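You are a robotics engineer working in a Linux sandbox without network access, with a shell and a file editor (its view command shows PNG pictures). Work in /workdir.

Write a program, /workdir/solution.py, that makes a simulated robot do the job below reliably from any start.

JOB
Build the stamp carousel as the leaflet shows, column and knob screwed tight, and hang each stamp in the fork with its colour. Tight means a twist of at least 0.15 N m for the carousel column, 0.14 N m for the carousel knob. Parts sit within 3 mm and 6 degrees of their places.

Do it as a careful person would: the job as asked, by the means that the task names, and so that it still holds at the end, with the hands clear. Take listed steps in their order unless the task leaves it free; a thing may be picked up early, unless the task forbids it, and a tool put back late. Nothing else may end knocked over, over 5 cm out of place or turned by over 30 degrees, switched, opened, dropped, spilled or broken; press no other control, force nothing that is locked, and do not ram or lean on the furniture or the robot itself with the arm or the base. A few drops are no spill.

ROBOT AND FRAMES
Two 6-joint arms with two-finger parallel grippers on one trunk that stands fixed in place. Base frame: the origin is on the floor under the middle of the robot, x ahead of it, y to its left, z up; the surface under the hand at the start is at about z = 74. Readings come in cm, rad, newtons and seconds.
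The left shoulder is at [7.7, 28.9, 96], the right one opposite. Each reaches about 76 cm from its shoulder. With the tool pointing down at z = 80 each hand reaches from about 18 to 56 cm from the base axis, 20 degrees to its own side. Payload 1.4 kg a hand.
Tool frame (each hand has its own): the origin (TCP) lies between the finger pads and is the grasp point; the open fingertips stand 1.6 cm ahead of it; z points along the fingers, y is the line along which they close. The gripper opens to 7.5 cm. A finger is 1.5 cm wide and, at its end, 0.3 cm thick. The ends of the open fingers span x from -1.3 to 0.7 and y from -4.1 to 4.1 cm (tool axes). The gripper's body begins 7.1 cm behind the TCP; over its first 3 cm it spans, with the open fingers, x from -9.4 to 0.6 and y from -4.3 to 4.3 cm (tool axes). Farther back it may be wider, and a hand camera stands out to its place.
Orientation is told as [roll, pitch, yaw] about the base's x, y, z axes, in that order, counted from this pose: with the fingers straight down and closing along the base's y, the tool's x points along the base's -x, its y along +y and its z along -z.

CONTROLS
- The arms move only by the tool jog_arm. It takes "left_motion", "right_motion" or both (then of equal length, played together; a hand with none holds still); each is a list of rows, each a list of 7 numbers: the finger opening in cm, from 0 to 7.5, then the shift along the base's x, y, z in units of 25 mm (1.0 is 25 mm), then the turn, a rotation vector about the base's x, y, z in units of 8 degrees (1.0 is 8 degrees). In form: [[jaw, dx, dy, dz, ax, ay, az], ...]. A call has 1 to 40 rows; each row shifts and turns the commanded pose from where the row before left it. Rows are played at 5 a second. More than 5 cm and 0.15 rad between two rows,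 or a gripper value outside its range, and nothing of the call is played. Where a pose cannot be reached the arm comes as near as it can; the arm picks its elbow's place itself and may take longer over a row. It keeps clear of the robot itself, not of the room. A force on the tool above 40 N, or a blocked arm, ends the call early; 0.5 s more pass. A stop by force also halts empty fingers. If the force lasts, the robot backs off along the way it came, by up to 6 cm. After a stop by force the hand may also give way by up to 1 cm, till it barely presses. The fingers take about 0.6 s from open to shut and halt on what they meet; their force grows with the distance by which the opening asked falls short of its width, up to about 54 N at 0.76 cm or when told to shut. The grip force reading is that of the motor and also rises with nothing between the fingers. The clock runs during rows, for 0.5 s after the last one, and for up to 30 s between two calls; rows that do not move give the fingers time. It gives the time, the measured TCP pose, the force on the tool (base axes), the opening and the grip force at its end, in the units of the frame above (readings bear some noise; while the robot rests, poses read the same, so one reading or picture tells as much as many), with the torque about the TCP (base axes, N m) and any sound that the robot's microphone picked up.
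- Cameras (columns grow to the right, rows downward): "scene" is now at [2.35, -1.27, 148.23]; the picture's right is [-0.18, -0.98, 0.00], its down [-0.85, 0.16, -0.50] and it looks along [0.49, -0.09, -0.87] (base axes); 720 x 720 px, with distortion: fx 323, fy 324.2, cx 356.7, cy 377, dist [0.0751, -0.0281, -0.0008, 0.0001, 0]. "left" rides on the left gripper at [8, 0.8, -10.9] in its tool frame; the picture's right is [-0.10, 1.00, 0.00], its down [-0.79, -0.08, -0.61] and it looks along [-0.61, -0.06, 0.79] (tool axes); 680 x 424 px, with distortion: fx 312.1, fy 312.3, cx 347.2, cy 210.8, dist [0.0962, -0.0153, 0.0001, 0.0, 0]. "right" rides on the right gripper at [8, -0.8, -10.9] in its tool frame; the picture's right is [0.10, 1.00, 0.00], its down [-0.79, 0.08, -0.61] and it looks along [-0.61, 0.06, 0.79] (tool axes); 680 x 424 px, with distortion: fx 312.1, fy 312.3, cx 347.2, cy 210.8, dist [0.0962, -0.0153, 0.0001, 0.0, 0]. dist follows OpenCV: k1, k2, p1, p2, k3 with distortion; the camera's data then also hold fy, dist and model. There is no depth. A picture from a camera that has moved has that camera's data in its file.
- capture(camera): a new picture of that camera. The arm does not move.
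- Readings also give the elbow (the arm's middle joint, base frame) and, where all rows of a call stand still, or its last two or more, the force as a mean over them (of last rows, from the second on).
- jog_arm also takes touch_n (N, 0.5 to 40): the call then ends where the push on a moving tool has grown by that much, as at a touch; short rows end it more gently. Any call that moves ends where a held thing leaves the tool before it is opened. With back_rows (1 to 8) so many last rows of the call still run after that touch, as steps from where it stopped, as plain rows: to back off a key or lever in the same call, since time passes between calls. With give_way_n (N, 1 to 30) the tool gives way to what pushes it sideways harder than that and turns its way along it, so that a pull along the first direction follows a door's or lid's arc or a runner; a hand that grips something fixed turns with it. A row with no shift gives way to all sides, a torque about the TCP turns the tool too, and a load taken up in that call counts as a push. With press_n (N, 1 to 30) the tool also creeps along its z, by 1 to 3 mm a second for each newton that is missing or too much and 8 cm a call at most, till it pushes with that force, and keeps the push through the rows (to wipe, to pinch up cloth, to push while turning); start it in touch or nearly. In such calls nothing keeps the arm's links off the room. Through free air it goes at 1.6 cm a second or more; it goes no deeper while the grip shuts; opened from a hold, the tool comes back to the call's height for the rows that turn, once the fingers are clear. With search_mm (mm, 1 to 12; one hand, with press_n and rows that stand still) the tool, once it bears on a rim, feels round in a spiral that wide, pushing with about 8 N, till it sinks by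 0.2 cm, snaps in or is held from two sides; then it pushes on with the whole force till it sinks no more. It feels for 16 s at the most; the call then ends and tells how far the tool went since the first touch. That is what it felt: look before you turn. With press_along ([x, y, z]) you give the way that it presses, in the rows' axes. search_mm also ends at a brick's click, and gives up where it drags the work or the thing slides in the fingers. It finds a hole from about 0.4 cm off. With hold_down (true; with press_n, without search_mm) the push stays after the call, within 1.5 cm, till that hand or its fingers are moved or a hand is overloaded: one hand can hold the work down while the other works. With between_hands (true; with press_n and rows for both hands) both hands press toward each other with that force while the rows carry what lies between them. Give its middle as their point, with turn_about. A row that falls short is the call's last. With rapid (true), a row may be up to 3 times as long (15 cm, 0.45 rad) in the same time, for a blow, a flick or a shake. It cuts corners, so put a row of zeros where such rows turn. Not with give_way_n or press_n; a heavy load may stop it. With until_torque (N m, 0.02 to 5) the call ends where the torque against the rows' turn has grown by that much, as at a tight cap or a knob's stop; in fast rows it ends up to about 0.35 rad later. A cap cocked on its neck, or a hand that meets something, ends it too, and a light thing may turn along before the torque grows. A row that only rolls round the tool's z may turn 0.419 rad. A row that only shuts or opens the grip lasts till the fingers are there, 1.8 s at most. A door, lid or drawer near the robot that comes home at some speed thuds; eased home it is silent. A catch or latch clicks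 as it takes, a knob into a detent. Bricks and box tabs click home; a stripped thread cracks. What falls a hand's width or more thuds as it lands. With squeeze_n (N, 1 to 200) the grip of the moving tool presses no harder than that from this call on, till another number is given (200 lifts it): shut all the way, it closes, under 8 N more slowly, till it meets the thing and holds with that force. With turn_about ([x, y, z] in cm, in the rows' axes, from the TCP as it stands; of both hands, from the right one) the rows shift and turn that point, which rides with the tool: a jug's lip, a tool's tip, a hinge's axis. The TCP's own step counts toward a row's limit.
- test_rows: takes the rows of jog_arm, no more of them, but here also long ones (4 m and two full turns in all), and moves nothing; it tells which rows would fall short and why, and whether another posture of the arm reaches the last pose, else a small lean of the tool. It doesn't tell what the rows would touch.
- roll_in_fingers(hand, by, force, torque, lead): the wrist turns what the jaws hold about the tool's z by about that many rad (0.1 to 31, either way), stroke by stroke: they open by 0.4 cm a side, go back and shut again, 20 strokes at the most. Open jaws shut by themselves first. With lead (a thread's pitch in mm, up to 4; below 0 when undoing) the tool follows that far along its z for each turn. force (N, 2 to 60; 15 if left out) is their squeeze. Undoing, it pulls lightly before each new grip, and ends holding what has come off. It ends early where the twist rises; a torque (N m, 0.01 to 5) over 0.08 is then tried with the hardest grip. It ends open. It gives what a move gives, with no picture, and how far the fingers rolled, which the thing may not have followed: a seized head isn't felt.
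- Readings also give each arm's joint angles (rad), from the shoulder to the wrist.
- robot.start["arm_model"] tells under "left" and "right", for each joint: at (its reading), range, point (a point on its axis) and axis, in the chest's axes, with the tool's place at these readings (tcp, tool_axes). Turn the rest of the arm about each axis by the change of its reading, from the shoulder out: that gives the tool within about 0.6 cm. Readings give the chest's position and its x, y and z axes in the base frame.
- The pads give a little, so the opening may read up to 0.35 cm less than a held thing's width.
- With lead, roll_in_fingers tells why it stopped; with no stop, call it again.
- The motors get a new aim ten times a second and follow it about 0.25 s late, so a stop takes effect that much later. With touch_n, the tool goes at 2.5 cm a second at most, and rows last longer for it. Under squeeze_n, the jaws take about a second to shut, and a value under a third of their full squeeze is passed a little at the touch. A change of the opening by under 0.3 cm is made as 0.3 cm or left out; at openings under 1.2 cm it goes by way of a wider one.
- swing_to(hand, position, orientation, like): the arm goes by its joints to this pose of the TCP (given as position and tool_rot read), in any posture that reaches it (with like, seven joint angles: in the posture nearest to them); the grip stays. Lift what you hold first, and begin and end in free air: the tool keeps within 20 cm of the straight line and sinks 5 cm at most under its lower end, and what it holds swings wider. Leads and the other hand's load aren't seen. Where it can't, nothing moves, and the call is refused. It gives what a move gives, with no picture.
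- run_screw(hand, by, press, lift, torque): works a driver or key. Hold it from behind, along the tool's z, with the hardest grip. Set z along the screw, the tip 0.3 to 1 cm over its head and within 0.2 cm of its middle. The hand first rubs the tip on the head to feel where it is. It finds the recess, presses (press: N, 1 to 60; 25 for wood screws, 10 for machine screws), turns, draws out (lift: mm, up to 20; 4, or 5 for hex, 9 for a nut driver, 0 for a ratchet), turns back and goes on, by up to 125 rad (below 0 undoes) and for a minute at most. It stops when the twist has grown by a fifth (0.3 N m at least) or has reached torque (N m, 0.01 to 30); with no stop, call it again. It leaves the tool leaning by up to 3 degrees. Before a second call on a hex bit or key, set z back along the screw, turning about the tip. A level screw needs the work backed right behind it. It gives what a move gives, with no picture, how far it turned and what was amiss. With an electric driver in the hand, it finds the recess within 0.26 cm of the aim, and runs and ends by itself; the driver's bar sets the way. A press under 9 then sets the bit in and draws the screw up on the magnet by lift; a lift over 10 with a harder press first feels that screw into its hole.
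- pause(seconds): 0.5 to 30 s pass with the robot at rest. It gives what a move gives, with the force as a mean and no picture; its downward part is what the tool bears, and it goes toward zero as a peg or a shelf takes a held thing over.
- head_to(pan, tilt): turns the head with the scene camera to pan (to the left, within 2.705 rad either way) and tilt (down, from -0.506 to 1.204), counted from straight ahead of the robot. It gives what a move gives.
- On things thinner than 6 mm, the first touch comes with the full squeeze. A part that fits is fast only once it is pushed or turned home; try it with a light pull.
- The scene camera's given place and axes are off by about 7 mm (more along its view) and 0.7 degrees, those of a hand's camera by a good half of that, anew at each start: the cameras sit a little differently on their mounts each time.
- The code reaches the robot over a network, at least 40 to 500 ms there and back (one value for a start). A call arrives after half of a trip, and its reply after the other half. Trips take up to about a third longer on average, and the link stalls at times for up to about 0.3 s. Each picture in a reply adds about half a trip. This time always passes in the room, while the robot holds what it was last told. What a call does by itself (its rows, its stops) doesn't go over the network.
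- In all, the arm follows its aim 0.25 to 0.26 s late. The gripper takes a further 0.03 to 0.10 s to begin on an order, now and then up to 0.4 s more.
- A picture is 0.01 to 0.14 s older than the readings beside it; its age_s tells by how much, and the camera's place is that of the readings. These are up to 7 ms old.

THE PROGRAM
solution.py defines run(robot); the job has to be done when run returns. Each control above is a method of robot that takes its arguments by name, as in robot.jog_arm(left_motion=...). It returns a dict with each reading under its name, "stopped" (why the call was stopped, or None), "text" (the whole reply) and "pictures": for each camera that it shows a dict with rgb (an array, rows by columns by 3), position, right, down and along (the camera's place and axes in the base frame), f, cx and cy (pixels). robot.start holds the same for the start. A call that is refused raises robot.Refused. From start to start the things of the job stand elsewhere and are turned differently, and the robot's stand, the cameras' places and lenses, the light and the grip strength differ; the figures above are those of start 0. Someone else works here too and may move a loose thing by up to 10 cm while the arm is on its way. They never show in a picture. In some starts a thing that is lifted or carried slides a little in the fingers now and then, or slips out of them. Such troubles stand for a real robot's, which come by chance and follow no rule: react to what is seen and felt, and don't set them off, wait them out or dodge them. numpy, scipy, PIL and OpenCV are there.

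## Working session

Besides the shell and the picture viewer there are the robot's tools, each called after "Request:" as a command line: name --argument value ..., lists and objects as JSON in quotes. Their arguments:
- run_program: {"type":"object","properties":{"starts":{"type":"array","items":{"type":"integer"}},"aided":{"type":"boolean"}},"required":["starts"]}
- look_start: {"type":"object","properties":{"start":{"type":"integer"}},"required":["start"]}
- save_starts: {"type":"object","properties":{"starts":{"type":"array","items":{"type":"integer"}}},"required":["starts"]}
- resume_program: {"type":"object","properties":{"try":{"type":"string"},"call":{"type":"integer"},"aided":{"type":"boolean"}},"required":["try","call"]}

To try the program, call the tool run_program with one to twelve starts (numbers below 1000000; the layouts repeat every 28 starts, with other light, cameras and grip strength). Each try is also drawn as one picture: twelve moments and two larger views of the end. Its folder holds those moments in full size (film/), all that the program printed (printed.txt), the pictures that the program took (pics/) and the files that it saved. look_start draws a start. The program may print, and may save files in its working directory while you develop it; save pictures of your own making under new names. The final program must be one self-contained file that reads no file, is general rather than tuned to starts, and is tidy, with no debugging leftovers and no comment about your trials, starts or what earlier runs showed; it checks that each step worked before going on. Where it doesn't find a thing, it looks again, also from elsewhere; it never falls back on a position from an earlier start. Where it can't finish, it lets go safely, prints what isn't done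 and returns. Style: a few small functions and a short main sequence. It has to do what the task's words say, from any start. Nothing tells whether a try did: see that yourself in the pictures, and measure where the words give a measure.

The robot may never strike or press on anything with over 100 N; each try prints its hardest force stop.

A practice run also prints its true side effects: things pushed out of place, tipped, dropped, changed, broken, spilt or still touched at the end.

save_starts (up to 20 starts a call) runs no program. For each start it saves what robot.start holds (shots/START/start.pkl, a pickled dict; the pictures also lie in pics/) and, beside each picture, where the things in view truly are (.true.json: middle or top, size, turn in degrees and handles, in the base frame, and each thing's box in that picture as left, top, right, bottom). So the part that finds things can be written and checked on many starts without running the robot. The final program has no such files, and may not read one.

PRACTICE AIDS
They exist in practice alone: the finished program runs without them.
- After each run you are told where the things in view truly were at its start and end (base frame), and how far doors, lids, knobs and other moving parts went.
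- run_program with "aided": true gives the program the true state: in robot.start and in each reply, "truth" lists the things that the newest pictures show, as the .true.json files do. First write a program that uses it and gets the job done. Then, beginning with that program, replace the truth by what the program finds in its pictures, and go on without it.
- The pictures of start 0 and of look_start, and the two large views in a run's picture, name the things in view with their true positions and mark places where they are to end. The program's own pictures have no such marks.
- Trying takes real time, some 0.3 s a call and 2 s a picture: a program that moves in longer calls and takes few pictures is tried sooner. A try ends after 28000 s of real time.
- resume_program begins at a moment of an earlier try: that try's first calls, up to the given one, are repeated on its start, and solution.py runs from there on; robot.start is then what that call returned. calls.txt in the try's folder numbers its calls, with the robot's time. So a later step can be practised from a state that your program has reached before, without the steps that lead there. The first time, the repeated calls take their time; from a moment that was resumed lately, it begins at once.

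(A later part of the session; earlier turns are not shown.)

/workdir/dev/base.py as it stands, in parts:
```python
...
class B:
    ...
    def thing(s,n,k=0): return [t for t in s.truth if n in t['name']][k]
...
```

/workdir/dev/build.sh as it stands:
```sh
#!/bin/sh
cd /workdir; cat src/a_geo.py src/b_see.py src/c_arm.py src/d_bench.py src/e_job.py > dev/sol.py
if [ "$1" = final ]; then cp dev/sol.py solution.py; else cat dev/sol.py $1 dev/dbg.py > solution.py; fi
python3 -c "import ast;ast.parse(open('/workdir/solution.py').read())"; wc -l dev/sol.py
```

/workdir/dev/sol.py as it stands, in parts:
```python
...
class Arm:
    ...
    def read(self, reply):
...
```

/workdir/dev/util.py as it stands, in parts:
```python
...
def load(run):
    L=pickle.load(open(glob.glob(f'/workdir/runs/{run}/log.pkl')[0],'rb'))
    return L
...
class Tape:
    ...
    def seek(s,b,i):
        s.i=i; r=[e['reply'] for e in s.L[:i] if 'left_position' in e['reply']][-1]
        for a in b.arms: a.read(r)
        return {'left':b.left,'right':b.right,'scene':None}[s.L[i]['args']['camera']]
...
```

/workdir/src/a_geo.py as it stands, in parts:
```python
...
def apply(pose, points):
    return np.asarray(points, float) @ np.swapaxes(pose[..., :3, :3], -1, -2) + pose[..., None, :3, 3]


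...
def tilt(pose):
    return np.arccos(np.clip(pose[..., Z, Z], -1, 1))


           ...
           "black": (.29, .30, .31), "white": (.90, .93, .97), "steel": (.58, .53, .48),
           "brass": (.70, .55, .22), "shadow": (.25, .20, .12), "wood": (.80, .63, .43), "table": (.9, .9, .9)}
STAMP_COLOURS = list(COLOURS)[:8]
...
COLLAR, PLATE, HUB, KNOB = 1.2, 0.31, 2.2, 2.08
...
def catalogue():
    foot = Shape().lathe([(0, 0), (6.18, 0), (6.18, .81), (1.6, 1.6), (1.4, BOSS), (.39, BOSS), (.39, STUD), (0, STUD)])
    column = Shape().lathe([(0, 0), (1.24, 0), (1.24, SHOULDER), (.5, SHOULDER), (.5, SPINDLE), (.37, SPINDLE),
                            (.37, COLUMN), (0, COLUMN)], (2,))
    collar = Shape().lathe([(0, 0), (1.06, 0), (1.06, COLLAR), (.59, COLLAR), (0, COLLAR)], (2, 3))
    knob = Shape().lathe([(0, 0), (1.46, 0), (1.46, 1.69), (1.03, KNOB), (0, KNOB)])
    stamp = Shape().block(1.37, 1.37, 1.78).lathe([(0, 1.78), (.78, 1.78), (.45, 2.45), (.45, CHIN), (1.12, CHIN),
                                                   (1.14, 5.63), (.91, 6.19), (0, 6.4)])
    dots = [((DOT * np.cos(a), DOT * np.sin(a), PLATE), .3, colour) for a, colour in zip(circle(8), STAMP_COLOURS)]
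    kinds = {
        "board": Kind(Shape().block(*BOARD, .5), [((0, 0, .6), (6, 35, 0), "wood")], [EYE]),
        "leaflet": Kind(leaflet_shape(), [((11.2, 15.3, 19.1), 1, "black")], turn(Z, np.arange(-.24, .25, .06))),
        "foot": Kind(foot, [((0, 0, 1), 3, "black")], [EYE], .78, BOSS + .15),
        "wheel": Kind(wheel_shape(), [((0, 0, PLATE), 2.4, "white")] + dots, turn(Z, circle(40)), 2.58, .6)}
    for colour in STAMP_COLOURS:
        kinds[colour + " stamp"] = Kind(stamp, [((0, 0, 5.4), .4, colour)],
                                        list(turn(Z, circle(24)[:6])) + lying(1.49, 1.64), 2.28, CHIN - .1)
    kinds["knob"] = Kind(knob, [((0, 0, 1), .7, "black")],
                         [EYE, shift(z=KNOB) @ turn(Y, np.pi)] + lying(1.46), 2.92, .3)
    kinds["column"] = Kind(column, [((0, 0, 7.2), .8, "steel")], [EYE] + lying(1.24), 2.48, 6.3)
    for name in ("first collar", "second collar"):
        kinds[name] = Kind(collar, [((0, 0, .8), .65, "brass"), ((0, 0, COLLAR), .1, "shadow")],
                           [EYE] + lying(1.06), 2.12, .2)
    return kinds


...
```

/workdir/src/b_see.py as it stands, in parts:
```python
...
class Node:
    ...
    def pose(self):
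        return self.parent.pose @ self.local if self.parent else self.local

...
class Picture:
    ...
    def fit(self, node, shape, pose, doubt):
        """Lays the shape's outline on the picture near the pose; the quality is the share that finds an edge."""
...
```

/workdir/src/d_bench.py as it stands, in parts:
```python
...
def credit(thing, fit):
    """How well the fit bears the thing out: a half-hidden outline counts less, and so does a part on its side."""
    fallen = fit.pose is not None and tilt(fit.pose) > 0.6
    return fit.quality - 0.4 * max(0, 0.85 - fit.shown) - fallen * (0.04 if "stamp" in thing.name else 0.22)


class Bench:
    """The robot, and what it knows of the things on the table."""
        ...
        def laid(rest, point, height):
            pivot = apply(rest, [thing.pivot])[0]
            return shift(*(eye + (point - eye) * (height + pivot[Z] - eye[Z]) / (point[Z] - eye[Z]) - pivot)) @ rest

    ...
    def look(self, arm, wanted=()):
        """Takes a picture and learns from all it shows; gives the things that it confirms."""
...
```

```bash
cd /workdir; cat src/d_bench.py src/e_job.py dev/dbg.py dev/util.py dev/det2.py
```

```text
# ---------------------------------------------------------------- finding things

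LOOKOUTS = [(27, 36, 97, -15, 0), (40, 25, 97, 3, 13), (36, 8, 96, -15, 10), (27, 22, 92, -50, -5), (38, 44, 94, 10, 0)]


def credit(thing, fit):
    """How well the fit bears the thing out: a half-hidden outline counts less, and so does a part on its side."""
    fallen = fit.pose is not None and tilt(fit.pose) > 0.6
    return fit.quality - 0.4 * max(0, 0.85 - fit.shown) - fallen * (0.04 if "stamp" in thing.name else 0.22)


class Bench:
    """The robot, and what it knows of the things on the table."""

    def __init__(self, robot):
        self.robot, self.belief = robot, Belief()
        self.left, self.right = self.arms = [Arm(robot, self.belief, side) for side in ("left", "right")]
        self.head = Node(self.belief, spread=(.45, .45, .7, .009, .009, .009))
        self.things = {name: Thing(self.belief, name, kind) for name, kind in catalogue().items()}

    def capture(self, arm):
        """A picture from the arm's camera, or with no arm from the head's."""
        name = arm.side if arm else "scene"
        data = self.robot.capture(camera=name)["pictures"][name]
        if arm:
            arm.take_pose(camera_pose(data) @ inv(arm.camera.given))
        else:
            self.head.given = camera_pose(data)
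        return Picture(data, arm.camera if arm else self.head)

    def track(self, node, picture):
        """Looks for the node where it should be and learns from it; gives the fit."""
        slope = self.belief.sensitivity(node, picture.camera)
        fit = picture.fit(node, node.shape, node.pose, slope @ self.belief.cov @ slope.T)
        if fit.quality > GOOD:
            self.belief.update(node, picture.camera, fit)
        return fit

    def ground(self, thing, pose):
        """The height at which the thing would rest there, and the spread of its pose."""
        if not thing.kind.width:
            return TABLE, [1.5, 2, .02, .002, .001, .05]
        if thing.name == "wheel":  # it may sit on its peg
            return TABLE + 1, [.6, .6, .5, .04, .04, .08]
        board = self.things["board"]
        inward = (BOARD[:2] - abs((inv(board.pose) @ pose)[:2, 3])).min() if board.shape else -np.inf
        reach = norm(apply(pose, thing.kind.shape.skin)[:, :2] - pose[:2, 3], axis=1).max()
        if -reach - 0.5 < inward < 0.6:
            return TABLE + .4, [.5, .5, .25, .35 / reach, .35 / reach, .13]
        return TABLE + BOARD[Z] * (inward > 0), [.4, .4, *([.02, .003, .003] if tilt(pose) < 1 else [.08, .04, .04]), .13]

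    def guesses(self, thing, picture, rests):
        """The most promising poses for the thing, with their spreads, from all over the table."""
        def laid(rest, point, height):
            pivot = apply(rest, [thing.pivot])[0]
            return shift(*(eye + (point - eye) * (height + pivot[Z] - eye[Z]) / (point[Z] - eye[Z]) - pivot)) @ rest

        eye = picture.camera.pose[:3, 3]
        alike = picture.likeness(thing.kind.paint[0][2])
        step = 0.25 if thing.kind.shape.ball[1] < 8 else 0.5
        points = grid(np.arange(19, 76 if thing.kind.width else 90, step), np.arange(-57, 57, step),
                      [TABLE + .3 + apply(rests[0], [thing.pivot])[0, Z]])
        pixels = picture.project(EYE, points)
        points = points[(picture.lookup(cv2.dilate(alike, np.ones((15, 15)))[None], 0, pixels[:, None]) > 0.25)
                        & picture.inside(pixels) | (thing.name == "board")]
        points = points[picture.in_view(thing, EYE, points)]
        tiles = points[:, :2] // 7 @ [100, 1]
        ranked = []
        for tile in (points[tiles == number] for number in np.unique(tiles)):
            moves = picture.project(EYE, tile) - picture.project(EYE, [tile.mean(0)])
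            scores = np.array([picture.promise(thing, laid(rest, tile.mean(0), TABLE + .3), moves, alike) for rest in rests])
            ranked.append((scores.max(), [(rests[i], tile[scores[i].argmax()]) for i in np.argsort(-scores.max(1))]))
        ranked.sort(key=lambda entry: -entry[0])
        least = 0.45 if thing.kind.paint[0][2] in PLAIN else 0.72
        for score, choices in ranked[:5]:
            for rest, point in choices[:16 if thing.name == "wheel" else 3] if score > max(least, 0.8 * ranked[0][0]) else ():
                height, spread = self.ground(thing, laid(rest, point, TABLE + .3))
                yield laid(rest, point, height), spread, score

    def search(self, thing, picture):
        """Looks for the thing all over the picture; tells whether it fits somewhere better than where it was."""
        best, found = max(thing.credit + 0.04, GOOD), None
        for upright in (True, False):
            rests = [rest for rest in thing.kind.rests if (tilt(rest) < 1) == upright]
            for pose, spread, score in self.guesses(thing, picture, rests) if rests and best < 0.76 else ():
                fit = picture.fit(thing, thing.kind.shape, pose, thing.doubt(pose, spread))
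                if credit(thing, fit) > best:
                    best, found = credit(thing, fit), (fit.pose, spread); thing.dbg=(score,best)
        if found:
            thing.shape, thing.credit = thing.kind.shape, best
            thing.put(None, *found)
            self.track(thing, picture)
        return bool(found)

    def look(self, arm, wanted=()):
        """Takes a picture and learns from all it shows; gives the things that it confirms."""
        picture = self.capture(arm)
        if arm and arm.gap > WIDE - 0.1:
            self.track(arm.tool, picture)
        eye = picture.camera.pose[:3, 3]
        seen, missed = set(), set()
        for thing in sorted((thing for thing in self.things.values() if thing.shape),
                            key=lambda thing: (not thing.kind.width, norm(thing.pose[:3, 3] - eye) / thing.shape.skin[:, X].max())):
            fit = self.track(thing, picture)
            if fit.quality > GOOD:
                seen.add(thing)
            if fit.shown > 0.6:
                thing.credit = credit(thing, fit)
                if fit.quality < 0.45 and thing.kind.width:
                    missed.add(thing)
        for thing in self.things.values():
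            if (thing in missed or thing in wanted and thing.credit < 0.75) and not thing.parent:
                if self.search(thing, picture):
                    seen.add(thing)
        return seen

    def park(self, arm):
        travel(arm, arm.posture(*LOOKOUTS[0]))

    def survey(self):
        """Finds everything with the head's camera and calibrates both arms on it."""
        self.robot.head_to(pan=0, tilt=1.05)
        for arm in self.arms:
            self.park(arm)
        self.look(None, self.things.values())
        for arm in self.arms:
            travel(arm, arm.posture(*LOOKOUTS[1]))
            self.look(arm, [thing for thing in self.things.values() if thing.kind.width or not thing.shape])


def run(robot):
    bench = Bench(robot)
    bench.survey()


# ================================================================ DEBUG
import pickle, time, traceback
np.set_printoptions(precision=2, suppress=True, linewidth=170)
LOG=[]; DBG={}
class Spy:
    def __init__(s,robot):
        s._r=robot; s.start=robot.start; s.Refused=robot.Refused; s.t=0; s.n=0; s.rec('start',{},robot.start)
    def rec(s,name,k,r):
        e=dict(r); e['pictures']={c:dict(p,rgb=cv2.imencode('.png',p['rgb'])[1]) for c,p in (r.get('pictures') or {}).items()}
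        LOG.append(dict(name=name,args=k,reply=e)); s.t=r.get('time_s',s.t); DBG['t']=s.t; DBG['n']=len(LOG)-1
        if r.get('stopped'): say('STOPPED',r['stopped'],r['text'][:300])
    def __getattr__(s,name):
        def f(**k): r=getattr(s._r,name)(**k); s.rec(name,k,r); return r
        return f
def say(*a): print('[%d %.0fs]'%(DBG.get('n',0),DBG.get('t',0)),*a,flush=True)
def short(n): return {'first collar':'c1','second collar':'c2'}.get(n,n.split()[0])
def wrap(cls,name,after):
    old=getattr(cls,name)
    def f(self,*a,**k): r=old(self,*a,**k); after(self,r,*a,**k); return r
    setattr(cls,name,f)
def _track(b,fit,node,pic):
    if fit.shown: DBG.setdefault('fits',[]).append((short(getattr(node,'name','hand')),round(float(fit.quality),2),round(float(fit.shown),1)))
def _look(b,seen,arm,wanted=(),*a,**k):
    cam=arm.camera if arm else b.head; e=[e for e in LOG if e['name']=='capture'][-1]
    e['est']=dict(cam=cam.pose,fits=DBG.pop('fits',[]),wanted=[t.name for t in wanted],things={n:(t.pose,bool(t.parent)) for n,t in b.things.items() if t.shape},arms={a.side:([l.pose for l in a.links],a.tool.pose,a.gap) for a in b.arms})
def _search(b,r,thing,pic,*a,**k): DBG.setdefault('fits',[]).append(('SEARCH',short(thing.name),r))
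def _drive(a,r,path,*x,**k): LOG[-1]['drive']=(a.side,np.array(path)[-1],a.q,a.bias.copy(),np.array(path)[-2:])
def _steer(a,r,path,*x,**k): LOG[-1]['steer']=(a.side,path,a.q,a.bias.copy())
wrap(Bench,'track',_track); wrap(Bench,'look',_look); wrap(Bench,'search',_search); wrap(Arm,'drive',_drive); wrap(Arm,'steer',_steer)
def trace(name):
    old=globals()[name]
    def f(*a,**k):
        d=[short(x.name) if isinstance(x,Thing) else x.side for x in a if isinstance(x,(Thing,Arm))]; say('>',name,*d)
        try: return old(*a,**k)
        except Setback as e: say('!',name,*d,e); raise
    globals()[name]=f
for _n in 'pick set_down insert screw hang hunt hold_foot'.split():
    if _n in globals(): trace(_n)
_run=run
def run(robot):
    t=time.time(); c=time.process_time()
    try: _run(Spy(robot))
    except Exception: print(traceback.format_exc())
    pickle.dump(LOG,open('log.pkl','wb')); say('real',int(time.time()-t),'cpu',int(time.process_time()-c),'pics',sum(e['name']=='capture' for e in LOG))
import sys,pickle,json,glob,time; sys.path.insert(0,'/workdir/dev')
from sol import *
import sol
np.set_printoptions(precision=2,suppress=True,linewidth=190)
K=catalogue(); sol.catalogue=lambda: K
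def key(n):
    if 'leaflet' in n: return 'leaflet'
    if 'collar' in n: return 'collar'
    if 'handled' in n: return n.split()[0]+' stamp'
    for k in('board','foot','wheel','column','knob'):
        if k in n: return k
def truth(s,cams=('scene','left','right')):
    T={}
    for c in cams:
        d=json.load(open(f'/workdir/shots/{s}/pics/000_{c}.true.json'))
        for t in (d if isinstance(d,list) else d['things']): T[t['name']+str(t['centre'][0])]=t
    return list(T.values())
MID={'board':.3,'foot':1.7,'wheel':1.1,'column':6.8,'knob':1.0,'collar':.6,'stamp':3.2}
def centre(name,pose): return apply(pose,[[8,0,13.3] if name=='leaflet' else [0,0,MID[name.split()[-1]]]])[0]
def overlay(pic,nodes,k=1):
    im=cv2.resize((pic.rgb[:,:,::-1]**.8*255).astype(np.uint8),None,fx=k,fy=k,interpolation=cv2.INTER_CUBIC)
    for n in nodes:
        if not n.shape: continue
        P=pic.outline(n,n.shape,n.pose)[0][:,0] if isinstance(n,Thing) or n is pic.camera.parent else n.shape.skin
        for u in pic.project(n.pose,P):
            if pic.inside(u): cv2.circle(im,(int((u[0]+.5)*k),int((u[1]+.5)*k)),0 if k<2 else 1,(0,255,0) if isinstance(n,Thing) else (0,0,255),-1)
    return im
class Still:
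    def __init__(s,n): s.start=pickle.load(open(f'/workdir/shots/{n}/start.pkl','rb'))
    def capture(s,camera): return s.start
def load(run):
    L=pickle.load(open(glob.glob(f'/workdir/runs/{run}/log.pkl')[0],'rb'))
    return L
def dec(r): return dict(r,pictures={c:dict(p,rgb=cv2.imdecode(p['rgb'],1)) for c,p in r['pictures'].items()})
class Tape:
    def __init__(s,L): s.L=L; s.start=dec(L[0]['reply']); s.i=0
    def seek(s,b,i):
        s.i=i; r=[e['reply'] for e in s.L[:i] if 'left_position' in e['reply']][-1]
        for a in b.arms: a.read(r)
        return {'left':b.left,'right':b.right,'scene':None}[s.L[i]['args']['camera']]
    def capture(s,camera): return dec(s.L[s.i]['reply'])
def errors(b,T,tol=1.0):
    out=[];E={}
    for n,th in b.things.items():
        c=[t for t in T if key(t['name'])==(n if 'collar' not in n else 'collar')]
        if not th.shape: out.append(n.split()[0]+':MISS'); continue
        if not c: continue
        t=min(c,key=lambda t:norm(centre(n,th.pose)-t['centre']))
        dy=(np.degrees(np.arctan2(th.pose[1,0],th.pose[0,0]))-t['yaw']+45)%90-45 if 'stamp' in n and t['tilt']<40 else (np.degrees(np.arctan2(th.pose[1,0],th.pose[0,0]))-t['yaw']+180)%360-180 if n=='wheel' else 0
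        E[n]=(centre(n,th.pose)-t['centre']+[0,0,.9*(n=='board')],np.degrees(tilt(th.pose))-t['tilt'],dy)
    m=np.median([e[0] for e in E.values()],0)*[1,1,0]
    for n,(e,dt,dy) in E.items():
        if norm(e-m)>tol*(1+2*(n=='leaflet')) or abs(dt)>10 or abs(dy)>10: out.append(f'{n.split()[0]}:{norm(e-m):.1f}/{dt:.0f}/{dy:.0f}')
    return ' '.join(out)
from util import *
ims=[]
for s in (sys.argv[1:] or [1,2,3,4,5,10,16,20]):
    L=load(f'009_start{s}'); tp=Tape(L); b=Bench(tp); I=[i for i,e in enumerate(L) if e['name']=='capture']
    T=list({t['name']+str(t['centre'][0]):t for i in I for t in L[i]['reply']['truth']}.values())
    for j in (0,2,7):
        arm=tp.seek(b,I[j]); t0=time.time(); seen=b.look(arm,[t for t in b.things.values() if j==0 or t.kind.width or not t.shape])
        if j in(0,7): print(s,j,'%.1fs'%(time.time()-t0),len(seen),errors(b,T),'\n   ',' '.join('%s %.2f/%.2f'%(t.name[:3],*t.__dict__.pop('dbg')) for t in b.things.values() if hasattr(t,'dbg')))
        if j in(0,2,7): im=overlay(b.capture(arm),list(b.things.values())+([arm.tool] if arm else [])); ims.append(im if arm else im[120:544,20:700])
cv2.imwrite('/workdir/view/a.png',np.vstack([np.hstack(ims[i:i+3]) for i in range(0,min(len(ims),9),3)]))
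```

View /workdir/start0/pics/000_scene.png

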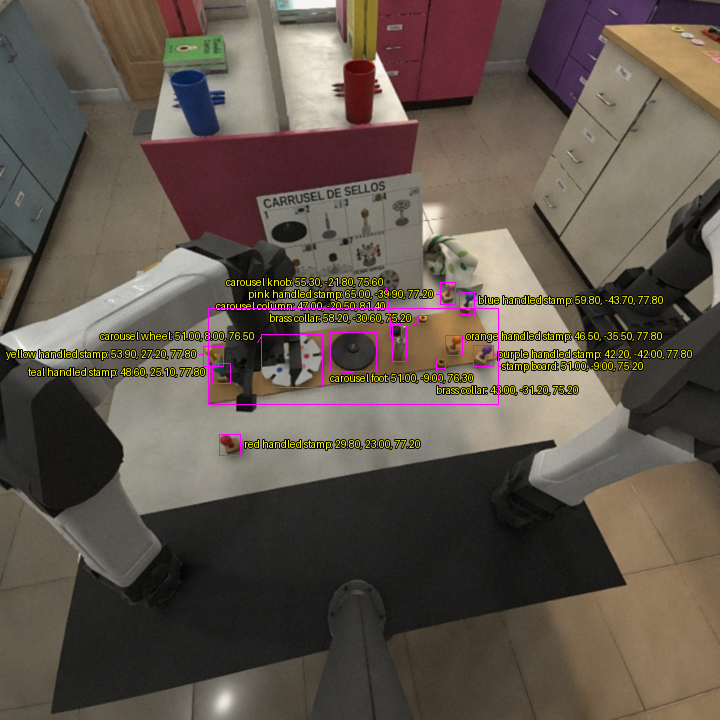

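```bash
cd /workdir; cat dev/tab.py; python3 dev/tab.py | cut -c1-260 | head -40; cat dev/mont.py dev/zoom.py; cat shots/0/pics/000_scene.true.json | head -c 2500
```

```text
import json,pickle
for s in range(28):
    T={}
    cols=[]
    for c in ['scene','left','right']:
        for t in json.load(open(f'shots/{s}/pics/000_{c}.true.json'))['things']:
            T[(t['name'],tuple(t['centre']))]=t
    d=pickle.load(open(f'shots/{s}/start.pkl','rb'))
    print('==',s,d['left_position'],d['right_position'],d['chest position'],d['head pan, tilt'])
    print('; '.join(f"{t['name'].replace(' handled stamp','').replace('carousel ','')} {t['centre']} {t['yaw']:.0f}" + (f" {t['size']}" if 'handled' not in t['name'] and s<6 else '') for t in T.values()))
== 0 [32.33, 9.4, 96.17] [23.96, -48.87, 102.27] [-0.01, 0.01, 96.01] [-0.18, 1.049]
foot [51.0, -9.0, 76.3] -90 [12.4, 12.4, 3.4]; brass collar [58.2, -30.6, 75.2] 89 [2.2, 2.2, 1.2]; brass collar [43.0, -31.2, 75.2] -101 [2.2, 2.2, 1.2]; red [29.8, 23.0, 77.2] 101; orange [46.5, -35.5, 77.8] -90; yellow [53.9, 27.2, 77.8] -16; green [46.5, 2
== 1 [29.67, 15.24, 101.9] [28.5, -42.8, 95.84] [-0.01, 0.01, 96.01] [0.026, 0.965]
foot [51.0, 6.0, 76.3] -90 [12.4, 12.4, 3.4]; brass collar [51.9, -38.2, 74.6] -42 [2.2, 2.2, 1.2]; brass collar [46.1, -13.6, 75.2] -163 [2.2, 2.2, 1.2]; red [32.8, 29.0, 77.2] -80; orange [42.8, -20.2, 77.8] -169; yellow [32.7, 17.7, 77.2] 12; green [34.0, 3
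== 2 [31.78, 9.52, 96.32] [25.09, -47.47, 95.91] [-0.01, -0.02, 96.0] [-0.065, 0.887]
foot [56.0, -4.0, 76.3] -90 [12.4, 12.4, 3.4]; brass collar [65.9, -28.7, 74.9] -112 [2.2, 2.2, 1.2]; brass collar [47.2, -27.6, 75.2] -177 [2.2, 2.2, 1.2]; red [35.2, 13.4, 77.2] 22; orange [47.7, -22.5, 77.8] -98; yellow [58.0, 25.5, 77.8] -90; green [34.5, 
== 3 [34.08, 20.22, 96.13] [27.37, -44.99, 95.86] [0.0, -0.01, 96.01] [0.07, 1.201]
foot [51.0, 1.0, 76.3] -90 [12.4, 12.4, 3.4]; brass collar [54.5, -40.6, 74.6] 147 [2.2, 2.2, 1.2]; brass collar [43.9, -16.2, 75.2] 121 [2.2, 2.2, 1.2]; red [43.8, 35.0, 77.8] 85; orange [42.6, -21.7, 77.8] 170; yellow [50.0, 34.1, 77.8] -19; green [28.8, 19.
== 4 [29.54, 15.54, 101.0] [27.63, -44.57, 99.04] [-0.01, 0.03, 95.99] [0.017, 0.888]
foot [51.0, 1.0, 76.3] -90 [12.4, 12.4, 3.4]; brass collar [50.1, -35.6, 75.2] 152 [2.2, 2.2, 1.2]; brass collar [44.2, -20.0, 75.2] 123 [2.2, 2.2, 1.2]; red [46.5, 36.0, 77.8] -90; orange [46.5, -25.5, 77.8] -90; yellow [51.0, 30.6, 77.8] -172; green [36.0, 3
== 5 [31.23, 12.35, 96.16] [29.67, -14.95, 101.91] [-0.0, 0.01, 95.99] [-0.061, 1.042]
foot [51.0, 1.0, 76.3] -90 [12.4, 12.4, 3.4]; brass collar [54.2, -22.1, 75.2] 35 [2.2, 2.2, 1.2]; brass collar [43.4, -19.6, 75.2] -83 [2.2, 2.2, 1.2]; red [46.4, 33.5, 77.8] -52; orange [43.5, -23.5, 77.8] 0; yellow [53.0, 30.5, 77.8] -90; green [33.6, 17.9,
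== 6 [31.53, 23.54, 99.77] [29.7, -40.63, 100.02] [0.0, -0.0, 95.99] [0.19, 0.925]
foot [56.0, 11.0, 76.3] -90; brass collar [55.5, -28.0, 74.9] -48; brass collar [50.8, -8.0, 75.2] -145; red [33.7, 36.1, 77.2] -86; orange [50.2, -13.6, 77.8] 153; yellow [41.4, 24.9, 77.2] -102; green [51.0, 45.1, 77.8] -173; teal [58.0, 46.0, 77.8] -90; blu
== 7 [31.64, 11.44, 96.13] [25.09, -47.65, 95.86] [0.01, 0.01, 96.01] [-0.038, 1.009]
foot [56.0, -4.0, 76.3] -90; brass collar [64.4, -31.2, 75.2] -171; brass collar [50.1, -20.1, 75.2] 86; red [37.7, 27.5, 77.2] 19; orange [48.3, -31.9, 77.8] 20; yellow [52.0, 31.7, 77.8] -24; green [38.3, 11.3, 77.2] 13; teal [58.0, 31.0, 77.8] -90; blue [64
== 8 [33.23, 29.73, 96.05] [29.7, -40.18, 95.77] [-0.01, -0.01, 96.0] [0.161, 1.066]
foot [51.0, 11.0, 76.3] -90; brass collar [59.5, -16.1, 75.2] 54; brass collar [46.4, -5.4, 75.2] -156; red [34.8, 32.5, 77.2] -77; orange [46.2, -12.9, 77.8] -4; yellow [53.0, 40.5, 77.8] -90; green [44.1, 44.5, 77.8] -35; teal [54.5, 48.2, 77.8] -133; blue [
== 9 [29.08, 16.31, 99.33] [26.91, -45.09, 95.95] [0.0, 0.01, 96.01] [-0.01, 0.883]
foot [51.0, 1.0, 76.3] -90; brass collar [54.0, -22.5, 75.2] -24; brass collar [45.7, -20.2, 75.2] 19; red [37.3, 21.9, 77.2] -45; orange [46.5, -25.5, 77.8] -90; yellow [48.2, 35.5, 77.8] -89; green [43.0, 30.4, 77.8] -54; teal [53.0, 36.0, 77.8] -90; blue [6
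== 10 [26.81, 46.08, 95.78] [26.11, -46.76, 95.85] [0.0, -0.0, 96.01] [-0.038, 0.991]
foot [56.0, -4.0, 76.3] -90; brass collar [60.2, -46.3, 74.6] -49; brass collar [48.2, -26.2, 75.2] -69; red [41.5, 25.1, 75.3] -65; orange [51.4, -20.8, 77.8] 97; yellow [58.9, 25.3, 77.8] -86; green [51.5, 25.5, 77.8] -90; teal [58.0, 31.0, 77.8] -90; blue [
== 11 [31.3, 11.46, 96.16] [34.31, -19.66, 96.18] [-0.0, -0.01, 96.01] [-0.122, 1.073]
foot [51.0, -4.0, 76.3] -90; brass collar [57.0, -21.3, 75.2] -33; brass collar [43.4, -23.6, 75.2] 25; red [28.6, 26.1, 77.2] -33; orange [46.5, -30.5, 77.8] -90; yellow [53.0, 25.5, 77.8] -90; green [29.8, 20.5, 77.2] 39; teal [53.0, 31.0, 77.8] -90; blue [5
== 12 [31.37, 10.74, 96.22] [25.4, -47.26, 95.92] [0.0, -0.0, 96.0] [-0.075, 1.072]
foot [51.0, -4.0, 76.3] -90; brass collar [62.3, -32.9, 74.6] -124; brass collar [46.2, -24.9, 75.2] 75; red [30.0, 12.4, 77.2] 156; orange [46.5, -30.5, 77.8] -90; yellow [53.7, 29.6, 77.8] -165; green [40.0, 32.1, 77.5] 151; teal [48.6, 32.8, 77.8] 125; blue
== 13 [27.45, 44.73, 101.57] [25.04, -47.45, 95.93] [-0.0, 0.01, 95.99] [-0.033, 0.911]
foot [51.0, -4.0, 76.3] -90; brass collar [56.1, -27.8, 75.2] -160; brass collar [47.0, -22.5, 75.2] -90; red [30.1, 16.8, 77.2] -156; orange [43.0, -30.4, 77.8] 159; yellow [53.0, 25.5, 77.8] -90; green [43.6, 25.3, 77.8] 163; teal [53.4, 33.3, 77.8] 99; blue
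== 14 [28.14, 43.91, 95.9] [32.72, -21.95, 96.18] [0.01, 0.0, 95.99] [-0.145, 0.932]
foot [51.0, -4.0, 76.3] -90; brass collar [54.2, -32.9, 75.2] -33; brass collar [44.9, -26.9, 75.2] -142; red [37.7, 13.3, 77.2] -91; orange [45.9, -33.0, 77.8] 153; yellow [53.0, 25.5, 77.8] -90; green [36.4, 20.4, 77.2] 40; teal [53.0, 31.0, 77.8] -90; blue 
== 15 [29.38, 41.48, 95.97] [31.33, -23.95, 96.08] [0.0, -0.01, 96.0] [-0.159, 1.201]
foot [51.0, -9.0, 76.3] -90; brass collar [57.2, -46.3, 75.2] 38; brass collar [42.5, -32.7, 75.2] -90; red [27.9, 11.2, 77.2] 135; orange [45.6, -28.6, 77.8] 160; yellow [47.9, 26.2, 77.8] 35; green [36.3, 12.3, 77.2] 162; teal [54.1, 26.8, 77.8] 116; blue [5
== 16 [27.12, 45.02, 101.51] [25.24, -47.32, 95.89] [-0.0, 0.0, 95.99] [0.012, 0.897]
foot [56.0, -4.0, 76.3] -90; brass collar [67.3, -35.0, 74.6] -62; brass collar [50.0, -26.2, 75.2] -130; red [41.5, 12.6, 77.2] 97; orange [51.5, -30.5, 77.8] -90; yellow [58.0, 25.5, 77.8] -90; green [40.2, 32.9, 75.3] 4; teal [53.3, 31.7, 77.8] -124; blue [
== 17 [31.18, 11.56, 96.21] [25.06, -47.35, 95.95] [-0.01, 0.02, 96.0] [-0.031, 1.028]
foot [51.0, -9.0, 76.3] -90; brass collar [58.7, -32.2, 75.2] -17; brass collar [43.5, -31.4, 75.2] -5; red [28.7, 20.1, 77.2] -12; orange [45.9, -42.7, 77.8] -130; yellow [53.0, 20.5, 77.8] -90; green [44.8, 27.5, 77.8] -114; teal [54.1, 30.7, 77.5] -135; blu
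== 18 [31.87, 10.28, 96.18] [25.67, -46.85, 100.05] [0.02, 0.01, 96.0] [0.033, 0.841]
foot [56.0, -4.0, 76.3] -90; brass collar [64.3, -26.6, 75.2] -162; brass collar [51.7, -24.7, 75.2] -165; red [38.6, 21.8, 77.2] -178; orange [47.3, -22.0, 77.8] 110; yellow [55.0, 26.5, 77.8] 159; green [43.8, 28.4, 77.2] 157; teal [58.0, 36.1, 77.4] -158; b
== 19 [34.98, 26.08, 96.2] [28.5, -43.22, 99.05] [-0.03, -0.0, 96.01] [0.115, 1.121]
foot [56.0, 6.0, 76.3] -90; brass collar [57.2, -35.9, 74.6] 104; brass collar [52.0, -12.5, 75.2] -90; red [39.0, 24.1, 77.2] 157; orange [47.1, -16.2, 77.8] -134; yellow [58.7, 37.4, 77.8] 21; green [41.0, 43.5, 75.3] 168; teal [60.6, 50.8, 75.3] 81; blue [5
import sys
from PIL import Image, ImageDraw
def mont(files,out,cols=3,scale=1.0,crop=None):
    ims=[]
    for f in files:
        im=Image.open(f).convert('RGB')
        if crop: im=im.crop(crop)
        im=im.resize((int(im.width*scale),int(im.height*scale)),Image.LANCZOS)
        ImageDraw.Draw(im).text((3,3),f.split('/')[-1],fill=(255,255,0)); ims.append(im)
    w=max(i.width for i in ims);h=max(i.height for i in ims)
    W=Image.new('RGB',(w*cols,h*((len(ims)+cols-1)//cols)))
    for i,im in enumerate(ims): W.paste(im,(w*(i%cols),h*(i//cols)))
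    W.save(out)
if __name__=='__main__':
    a=sys.argv
    crop=None if a[3]=='-' else tuple(map(int,a[3].split(',')))
    mont(a[4:],'/workdir/view/a.png',int(a[1]),float(a[2]),crop)
import sys,cv2,numpy as np
# zoom.py cols size  file:cx,cy,half ...
a=sys.argv; cols=int(a[1]); S=int(a[2]); ims=[]
for s in a[3:]:
    f,b=s.split(':'); x,y,h=map(int,b.split(','))
    im=cv2.imread(f); M=np.array([[S/2/h,0,S/2-x*S/2/h],[0,S/2/h,S/2-y*S/2/h]])
    im=cv2.warpAffine(im,M,(S,S),flags=cv2.INTER_CUBIC); im=(255*(im/255.)**0.7).astype(np.uint8)
    cv2.putText(im,f.split('/')[-1],(2,12),0,0.4,(0,255,255)); ims.append(im)
while len(ims)%cols: ims.append(ims[0]*0)
cv2.imwrite('/workdir/view/a.png',np.vstack([np.hstack(ims[i:i+cols]) for i in range(0,len(ims),cols)]))
{"time_s": 0.0, "things": [{"name": "carousel foot", "centre": [51.0, -9.0, 76.3], "size": [12.4, 12.4, 3.4], "yaw": -90.0, "tilt": 0, "foot_top_z": [74.6, 78.0], "box": [330, 332, 376, 371]}, {"name": "brass collar", "centre": [58.2, -30.6, 75.2], "size": [2.2, 2.2, 1.2], "yaw": 89.0, "tilt": 0, "foot_top_z": [74.6, 75.8], "box": [418, 315, 427, 323]}, {"name": "brass collar", "centre": [43.0, -31.2, 75.2], "size": [2.2, 2.2, 1.2], "yaw": -101.0, "tilt": 0, "foot_top_z": [74.6, 75.8], "box": [436, 359, 445, 368]}, {"name": "red handled stamp", "centre": [29.8, 23.0, 77.2], "size": [2.8, 2.8, 6.4], "yaw": 101.0, "tilt": 0, "foot_top_z": [74.0, 80.4], "box": [219, 434, 240, 455]}, {"name": "orange handled stamp", "centre": [46.5, -35.5, 77.8], "size": [2.8, 2.8, 6.4], "yaw": -90.0, "tilt": 0, "foot_top_z": [74.6, 81.0], "box": [445, 335, 462, 355]}, {"name": "yellow handled stamp", "centre": [53.9, 27.2, 77.8], "size": [2.8, 2.8, 6.4], "yaw": -16.0, "tilt": 0, "foot_top_z": [74.6, 81.0], "box": [203, 346, 223, 366]},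 {"name": "green handled stamp", "centre": [46.5, 20.5, 77.8], "size": [2.8, 2.8, 6.4], "yaw": -90.0, "tilt": 0, "foot_top_z": [74.6, 81.0]}, {"name": "teal handled stamp", "centre": [48.6, 25.1, 77.8], "size": [2.8, 2.8, 6.4], "yaw": -5.0, "tilt": 0, "foot_top_z": [74.6, 81.0], "box": [212, 363, 230, 383]}, {"name": "blue handled stamp", "centre": [59.8, -43.7, 77.8], "size": [2.8, 2.8, 6.4], "yaw": 57.0, "tilt": 0, "foot_top_z": [74.6, 81.0], "box": [459, 292, 474, 314]}, {"name": "purple handled stamp", "centre": [42.2, -42.0, 77.8], "size": [2.8, 2.8, 6.4], "yaw": 134.0, "tilt": 0, "foot_top_z": [74.6, 81.0], "box": [473, 345, 493, 366]}, {"name": "pink handled stamp", "centre": [65.0, -39.9, 77.2], "size": [2.8, 2.8, 6.4], "yaw": 7.0, "tilt": 0, "foot_top_z": [74.0, 80.4], "box": [440, 282, 455, 304]}, {"name": "carousel wheel", "centre": [51.0, 8.0, 76.5], "size": [16.6, 16.6, 2.2], "yaw": -90.0, "tilt": 0, "foot_top_z": [75.4, 77.6], "box": [261, 334, 322, 387]}, {"name": "carousel column", "centre": [47.0, -20.5, 81.4], "size": [2.5, 2.5, 13.6], "yaw": -90.0, "tilt": 0, "foot_top_z": [74.6, 88.2], "box": [392, 325, 406, 361]}, {"name": "carousel knob", "centre": [55.3, -21.8, 75.6], "size": [3.0, 3.0, 2.1], "yaw": 11.0, "tilt": 0, "foot_top_z": [74.6, 76.7], "box": [390, 324, 401, 337]}, {"name": "stamp board", "centre": [51.0, -9.0, 75.2], "size": [76.0, 18.0, 2.4], "yaw": -90.0, "tilt": 0, "foot_top_z": [74.0, 76.4], "box": [208, 308, 
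```

```bash
cd /workdir; cat dev/lf.py; ls runs/003_start0/pics | head -30; ls runs/009_start1 runs/009_start1/film view
```

```text
from vis import *
from scipy.optimize import least_squares
data={10:[(106,152),(373,172),(121,343),(351,366),(112,175),(368,194),(117,238),(362,258),(121,291),(356,311),(125,339),(349,360)],
20:[(125,590-384),(388,579-384),None,(380,762-384),(132,613-384),(383,602-384),(140,672-384),(381,661-384),(147,721-384),(379,712-384),None,(377,758-384)]}
for s,pts in data.items():
    c=Cam(pickle.load(open(f'/workdir/shots/{s}/start.pkl','rb'))['pictures']['scene'])
    def res(v):
        x,y,a,d,z0,t1,t2,t3,t4,w=v; P=[(d*t,sg*ww,z0+(100.5-z0)*t) for t,ww in((1,21),(0,21),(t1,w),(t2,w),(t3,w),(t4,w)) for sg in(1,-1)]
        U=c.proj(np.array(P)@Rz(a).T+[x,y,0]); return np.concatenate([u-(np.array(p)/1.6+[180,100]) for u,p in zip(U,pts) if p])
    r=least_squares(res,[65,0,0,15,74,.9,.6,.3,.02,20]); print(r.x,abs(r.fun).max())
000_left.json
000_left.png
000_right.json
000_right.png
000_scene.json
000_scene.png
007_scene.json
007_scene.png
010_right.json
010_right.png
013_right.json
013_right.png
015_right.json
015_right.png
017_right.json
017_right.png
019_right.json
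019_right.png
022_right.json
022_right.png
runs/009_start1:
calls.txt
film
film.png
log.pkl
pics
printed.txt
solution.py

runs/009_start1/film:
00_0s.png
01_6s.png
02_6s.png
03_7s.png
04_13s.png
05_19s.png
06_19s.png
07_25s.png
08_30s.png
09_36s.png
10_36s.png
11_36s.png

view:
a.png
b.png
m0.png
m12.png
m18.png
m24.png
m6.png
mean_left.png
mean_right.png
```

View /workdir/runs/009_start1/film.png

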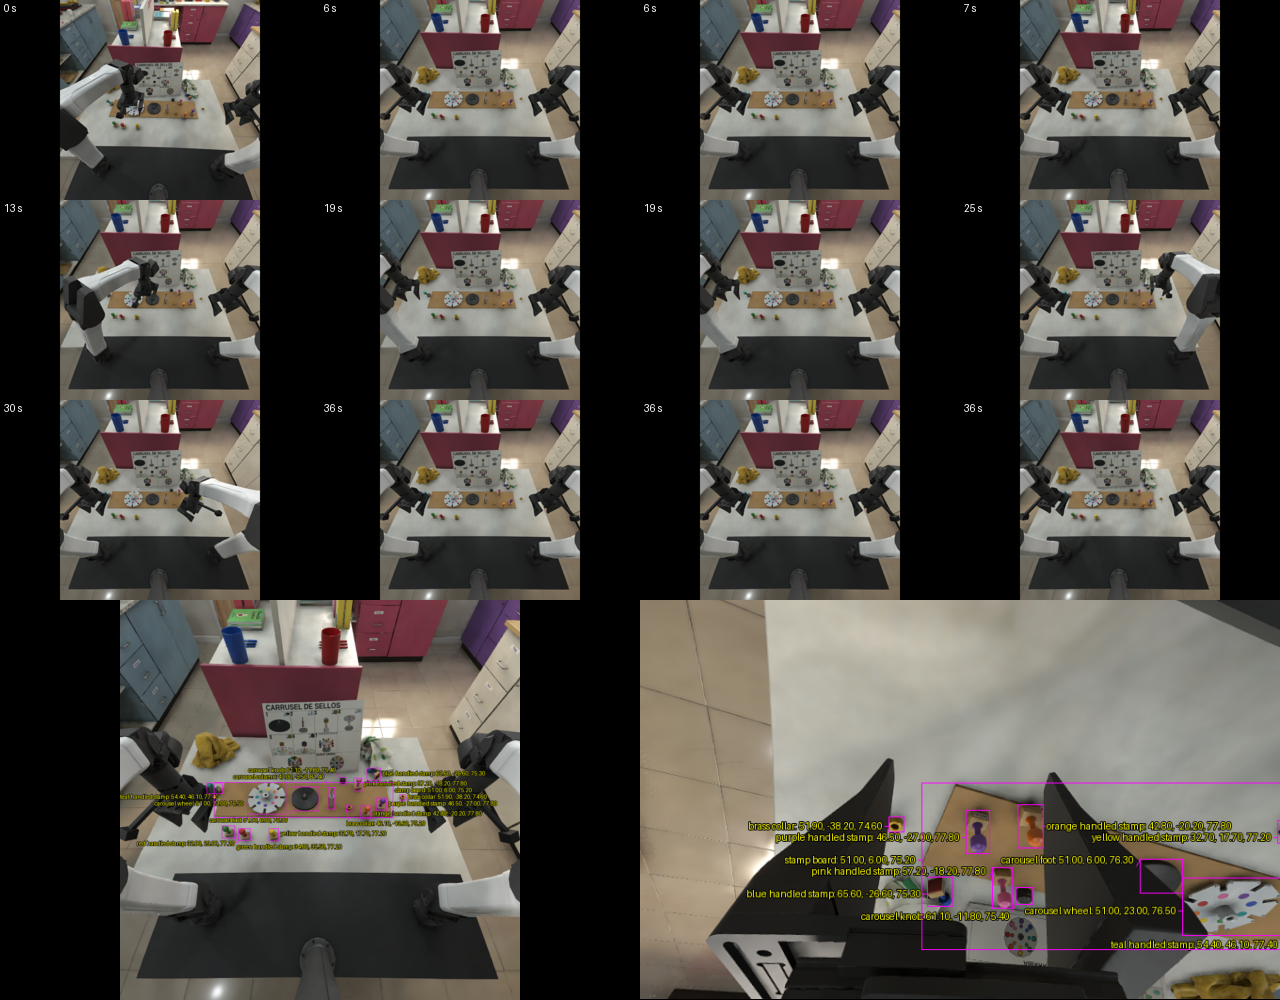

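```bash
cd /workdir; python3 - <<'E'
import re
p='src/d_bench.py'; s=open(p).read()
s=s.replace("yield laid(rest, point, height), spread, score","yield laid(rest, point, height), spread")
s=s.replace("for pose, spread, score in self.guesses","for pose, spread in self.guesses")
s=s.replace("""                if credit(thing, fit) > best:
                    best, found = credit(thing, fit), (fit.pose, spread); thing.dbg=(score,best)""","""                if credit(thing, fit) > best and not self.taken(thing, fit.pose, credit(thing, fit)):
                    best, found = credit(thing, fit), (fit.pose, spread)""")
s=s.replace('''    def search(self, thing, picture):''','''    def taken(self, thing, pose, claim):
        """Whether the thing's twin is at that place, or something else with a better claim to it."""
        return any(norm(apply(other.pose, [other.pivot]) - apply(pose, [thing.pivot])) < 1.7
                   and (other.shape is thing.kind.shape or other.credit > claim)
                   for other in self.things.values() if other.shape and other is not thing and "stamp" not in thing.name)

    def search(self, thing, picture):''')
open(p,'w').write(s)
p='src/a_geo.py'; s=open(p).read()
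s=s.replace('"shadow": (.25, .20, .12)','"shadow": (.20, .13, .04)').replace("(.59, COLLAR)","(.56, COLLAR)")
open(p,'w').write(s)
E
sh dev/build.sh; cat dev/det5.py; cd dev; timeout 550 python3 det2.py
```

```text
916 dev/sol.py
from util import *
ims=[]
for s in (3,10,16,1):
    L=load(f'009_start{s}'); tp=Tape(L); b=Bench(tp); I=[i for i,e in enumerate(L) if e['name']=='capture']
    for j in (0,7,10):
        arm=tp.seek(b,I[j]); seen=b.look(arm,[t for t in b.things.values() if j==0 or 'collar' in t.name]); pic=b.capture(arm)
        for n in ('first collar','second collar'):
            t=b.things[n]
            if not t.shape: ims.append(np.zeros((200,200,3),np.uint8)); continue
            u=pic.project(t.pose,[[0,0,.6]])[0]; k=200/(4.5*pic.focal[0]/norm((t.pose-pic.camera.pose)[:3,3])); M=np.array([[k,0,100-u[0]*k],[0,k,100-u[1]*k]])
            im=(cv2.warpAffine(pic.rgb/pic.white*.8,M,(200,200),flags=cv2.INTER_CUBIC)[:,:,::-1].clip(0,1)*255).astype(np.uint8).copy()
            for v in pic.project(t.pose,pic.outline(t,t.shape,t.pose)[0][:,0]): cv2.circle(im,tuple((M@[*v,1]).round().astype(int).tolist()),1,(255,0,0),-1)
            c=pic.sample(pic.rgb,pic.project(t.pose,[[0,0,1.2]])[None])[0,0]/pic.white
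            cv2.putText(im,'%.2f %.2f %s'%(t.credit,pic.off_colour(t,t.pose),c),(2,12),0,.4,(0,0,255)); ims.append(im)
cv2.imwrite('/workdir/view/a.png',np.vstack([np.hstack(ims[i:i+6]) for i in range(0,len(ims),6)]))
1 0 9.0s 14 foot:MISS teal:MISS orange:0.1/1/33 
    
1 7 0.4s 8 foot:MISS 
    
2 0 9.5s 16 second:0.6/48/0 
    
2 7 1.5s 11 second:0.3/46/0 
    
3 0 10.7s 15 foot:MISS second:0.5/88/0 
    
3 7 1.2s 8 foot:MISS 
    
4 0 10.5s 16  
    
4 7 2.5s 9  
    
5 0 11.0s 16 orange:0.0/0/-11 
    
5 7 0.5s 9  
    
10 0 10.3s 15 foot:MISS 
    
10 7 0.7s 10 foot:MISS 
    
16 0 10.9s 16  
    
16 7 0.5s 11  
    
20 0 9.8s 15 blue:MISS second:1.4/76/0 
    
20 7 0.9s 10  
    
```

```bash
cd /workdir/dev; cat > det6.py <<'E'
from util import *
import inspect
src=inspect.getsource(Bench.guesses); import textwrap
src=textwrap.dedent(src).replace("    least =","    print('   ',thing.name,len(rests),[(round(float(s),2),tuple(c[0][1][:2].round().astype(int).tolist())) for s,c in ranked[:5]])\n    least =")
exec(src,sol.__dict__); Bench.guesses=sol.guesses
for s in sys.argv[2:]:
    L=load(f'009_start{s}'); tp=Tape(L); b=Bench(tp); I=[i for i,e in enumerate(L) if e['name']=='capture']
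    T=list({t['name']+str(t['centre'][0]):t for i in I for t in L[i]['reply']['truth']}.values())
    print(s,[(t['centre'],t['tilt']) for t in T if sys.argv[1] in t['name']])
    for j in (0,7):
        arm=tp.seek(b,I[j]); seen=b.look(arm,[t for t in b.things.values() if sys.argv[1] in t.name or t.name=='board' and j==0])
        print('  ->',[(t.name,round(t.credit,2),t.pose[:3,3],round(np.degrees(tilt(t.pose)))) for t in b.things.values() if t.shape and t.name!='board'])
E
python3 det6.py foot 1 3 10 4 | grep -v board; python3 det6.py collar 2 3 20 | grep -v board; python3 det5.py
```

```text
1 [([51.0, 6.0, 76.3], 0)]
    foot 1 [(1.1, (51, 6)), (0.97, (51, 7)), (0.74, (72, 10)), (0.72, (49, 6)), (0.71, (71, 15))]
  -> []
    foot 1 [(0.64, (52, 7)), (0.55, (74, -26)), (0.55, (70, 16)), (0.54, (70, 14)), (0.52, (52, 7))]
  -> []
3 [([51.0, 1.0, 76.3], 0)]
    foot 1 [(1.1, (52, 1)), (0.91, (51, 0)), (0.75, (73, 12)), (0.72, (50, 20)), (0.71, (69, -5))]
  -> []
    foot 1 [(0.95, (51, 2)), (0.66, (49, 3)), (0.62, (52, 0)), (0.57, (74, 19)), (0.56, (48, 0))]
  -> []
10 [([56.0, -4.0, 76.3], 0)]
    foot 1 [(1.05, (55, -4)), (0.99, (56, -4)), (0.69, (76, -2)), (0.66, (55, 16)), (0.65, (57, 16))]
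  -> []
    foot 1 [(0.98, (55, -3)), (0.8, (56, -4)), (0.44, (52, 1)), (0.42, (58, -7)), (0.37, (57, 0))]
  -> []
4 [([51.0, 1.0, 76.3], 0)]
    foot 1 [(1.11, (50, 0)), (1.08, (50, 0)), (0.85, (49, 0)), (0.79, (49, 0)), (0.74, (72, 8))]
  -> [('foot', np.float64(0.91), array([50.43,  0.27, 74.6 ]), 0)]
    foot 1 [(0.67, (51, 1)), (0.59, (51, 0)), (0.53, (73, 15)), (0.53, (73, 14)), (0.49, (76, -33))]
  -> [('foot', np.float64(0.59), array([50.55,  0.42, 74.6 ]), 0)]
2 [([65.9, -28.7, 74.9], 21), ([47.2, -27.6, 75.2], 0)]
    first collar 1 [(0.96, (66, -28)), (0.92, (48, -27)), (0.9, (49, -27)), (0.9, (64, 28)), (0.83, (60, 27))]
    second collar 1 [(0.97, (66, -28)), (0.9, (64, 28)), (0.82, (66, -28)), (0.82, (60, 27)), (0.8, (52, -23))]
    second collar 24 [(1.03, (67, -27)), (0.94, (64, 28)), (0.93, (60, 28)), (0.92, (66, -28)), (0.88, (52, -23))]
  -> [('first collar', np.float64(0.78), array([ 48.5 , -26.97,  74.6 ]), 0), ('second collar', np.float64(0.62), array([ 66.65, -27.24,  75.53]), 101)]
    second collar 1 [(0.89, (67, -28)), (0.86, (66, -28)), (0.66, (52, -21)), (0.65, (62, 14)), (0.62, (60, 11))]
    second collar 24 [(0.98, (67, -28)), (0.93, (67, -28)), (0.69, (52, -21)), (0.68, (53, -21)), (0.65, (65, -18))]
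  -> [('first collar', np.float64(0.78), array([ 48.38, -27.  ,  74.6 ]), 0), ('second collar', np.float64(0.68), array([ 66.17, -28.02,  75.06]), 61)]
3 [([54.5, -40.6, 74.6], 0), ([43.9, -16.2, 75.2], 0)]
    first collar 1 [(0.96, (55, -40)), (0.91, (44, -16)), (0.86, (54, 37)), (0.84, (46, -24)), (0.8, (56, -35))]
    first collar 24 [(1.06, (55, -40)), (1.01, (54, 37)), (0.93, (46, -23)), (0.87, (52, 35)), (0.86, (56, -35))]
    second collar 1 [(0.9, (54, -40)), (0.9, (44, -16)), (0.86, (54, 37)), (0.84, (46, -23)), (0.8, (56, -35))]
    second collar 24 [(1.06, (55, -40)), (1.01, (54, 37)), (0.93, (46, -23)), (0.87, (52, 35)), (0.86, (44, -16))]
  -> [('first collar', np.float64(0.67), array([ 55.25, -40.69,  74.  ]), 0), ('second collar', np.float64(0.62), array([ 43.97, -16.2 ,  75.65]), 88)]
    second collar 1 [(0.95, (45, -16)), (0.78, (54, -40)), (0.68, (74, 16)), (0.61, (44, -22)), (0.5, (52, -6))]
  -> [('first collar', np.float64(0.89), array([ 55.15, -40.72,  74.  ]), 0), ('second collar', np.float64(0.88), array([ 44.4 , -16.29,  74.6 ]), 0)]
20 [([62.2, -15.8, 74.6], 0), ([47.0, -22.5, 75.2], 0)]
    first collar 1 [(1.0, (62, -14)), (0.92, (48, -22)), (0.88, (62, -14)), (0.85, (58, 29)), (0.84, (48, -21))]
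    first collar 24 [(1.01, (62, -14)), (1.0, (62, -14)), (1.0, (48, -21)), (0.93, (58, 29)), (0.9, (63, -14))]
    second collar 1 [(1.02, (62, -14)), (0.88, (62, -14)), (0.85, (58, 29)), (0.82, (55, 27)), (0.78, (63, -15))]
    second collar 24 [(1.01, (62, -14)), (1.0, (62, -14)), (0.93, (58, 29)), (0.91, (63, -14)), (0.9, (55, 28))]
  -> [('first collar', np.float64(0.71), array([ 47.45, -21.3 ,  74.6 ]), 0), ('second collar', np.float64(0.62), array([ 61.23, -14.01,  75.21]), 76)]
    second collar 1 [(0.98, (63, -15)), (0.84, (63, -14)), (0.74, (63, -14)), (0.64, (55, 12)), (0.6, (44, -26))]
  -> [('first collar', np.float64(0.88), array([ 47.4 , -21.34,  74.6 ]), 0), ('second collar', np.float64(0.86), array([ 62.73, -14.6 ,  74.  ]), 0)]
```

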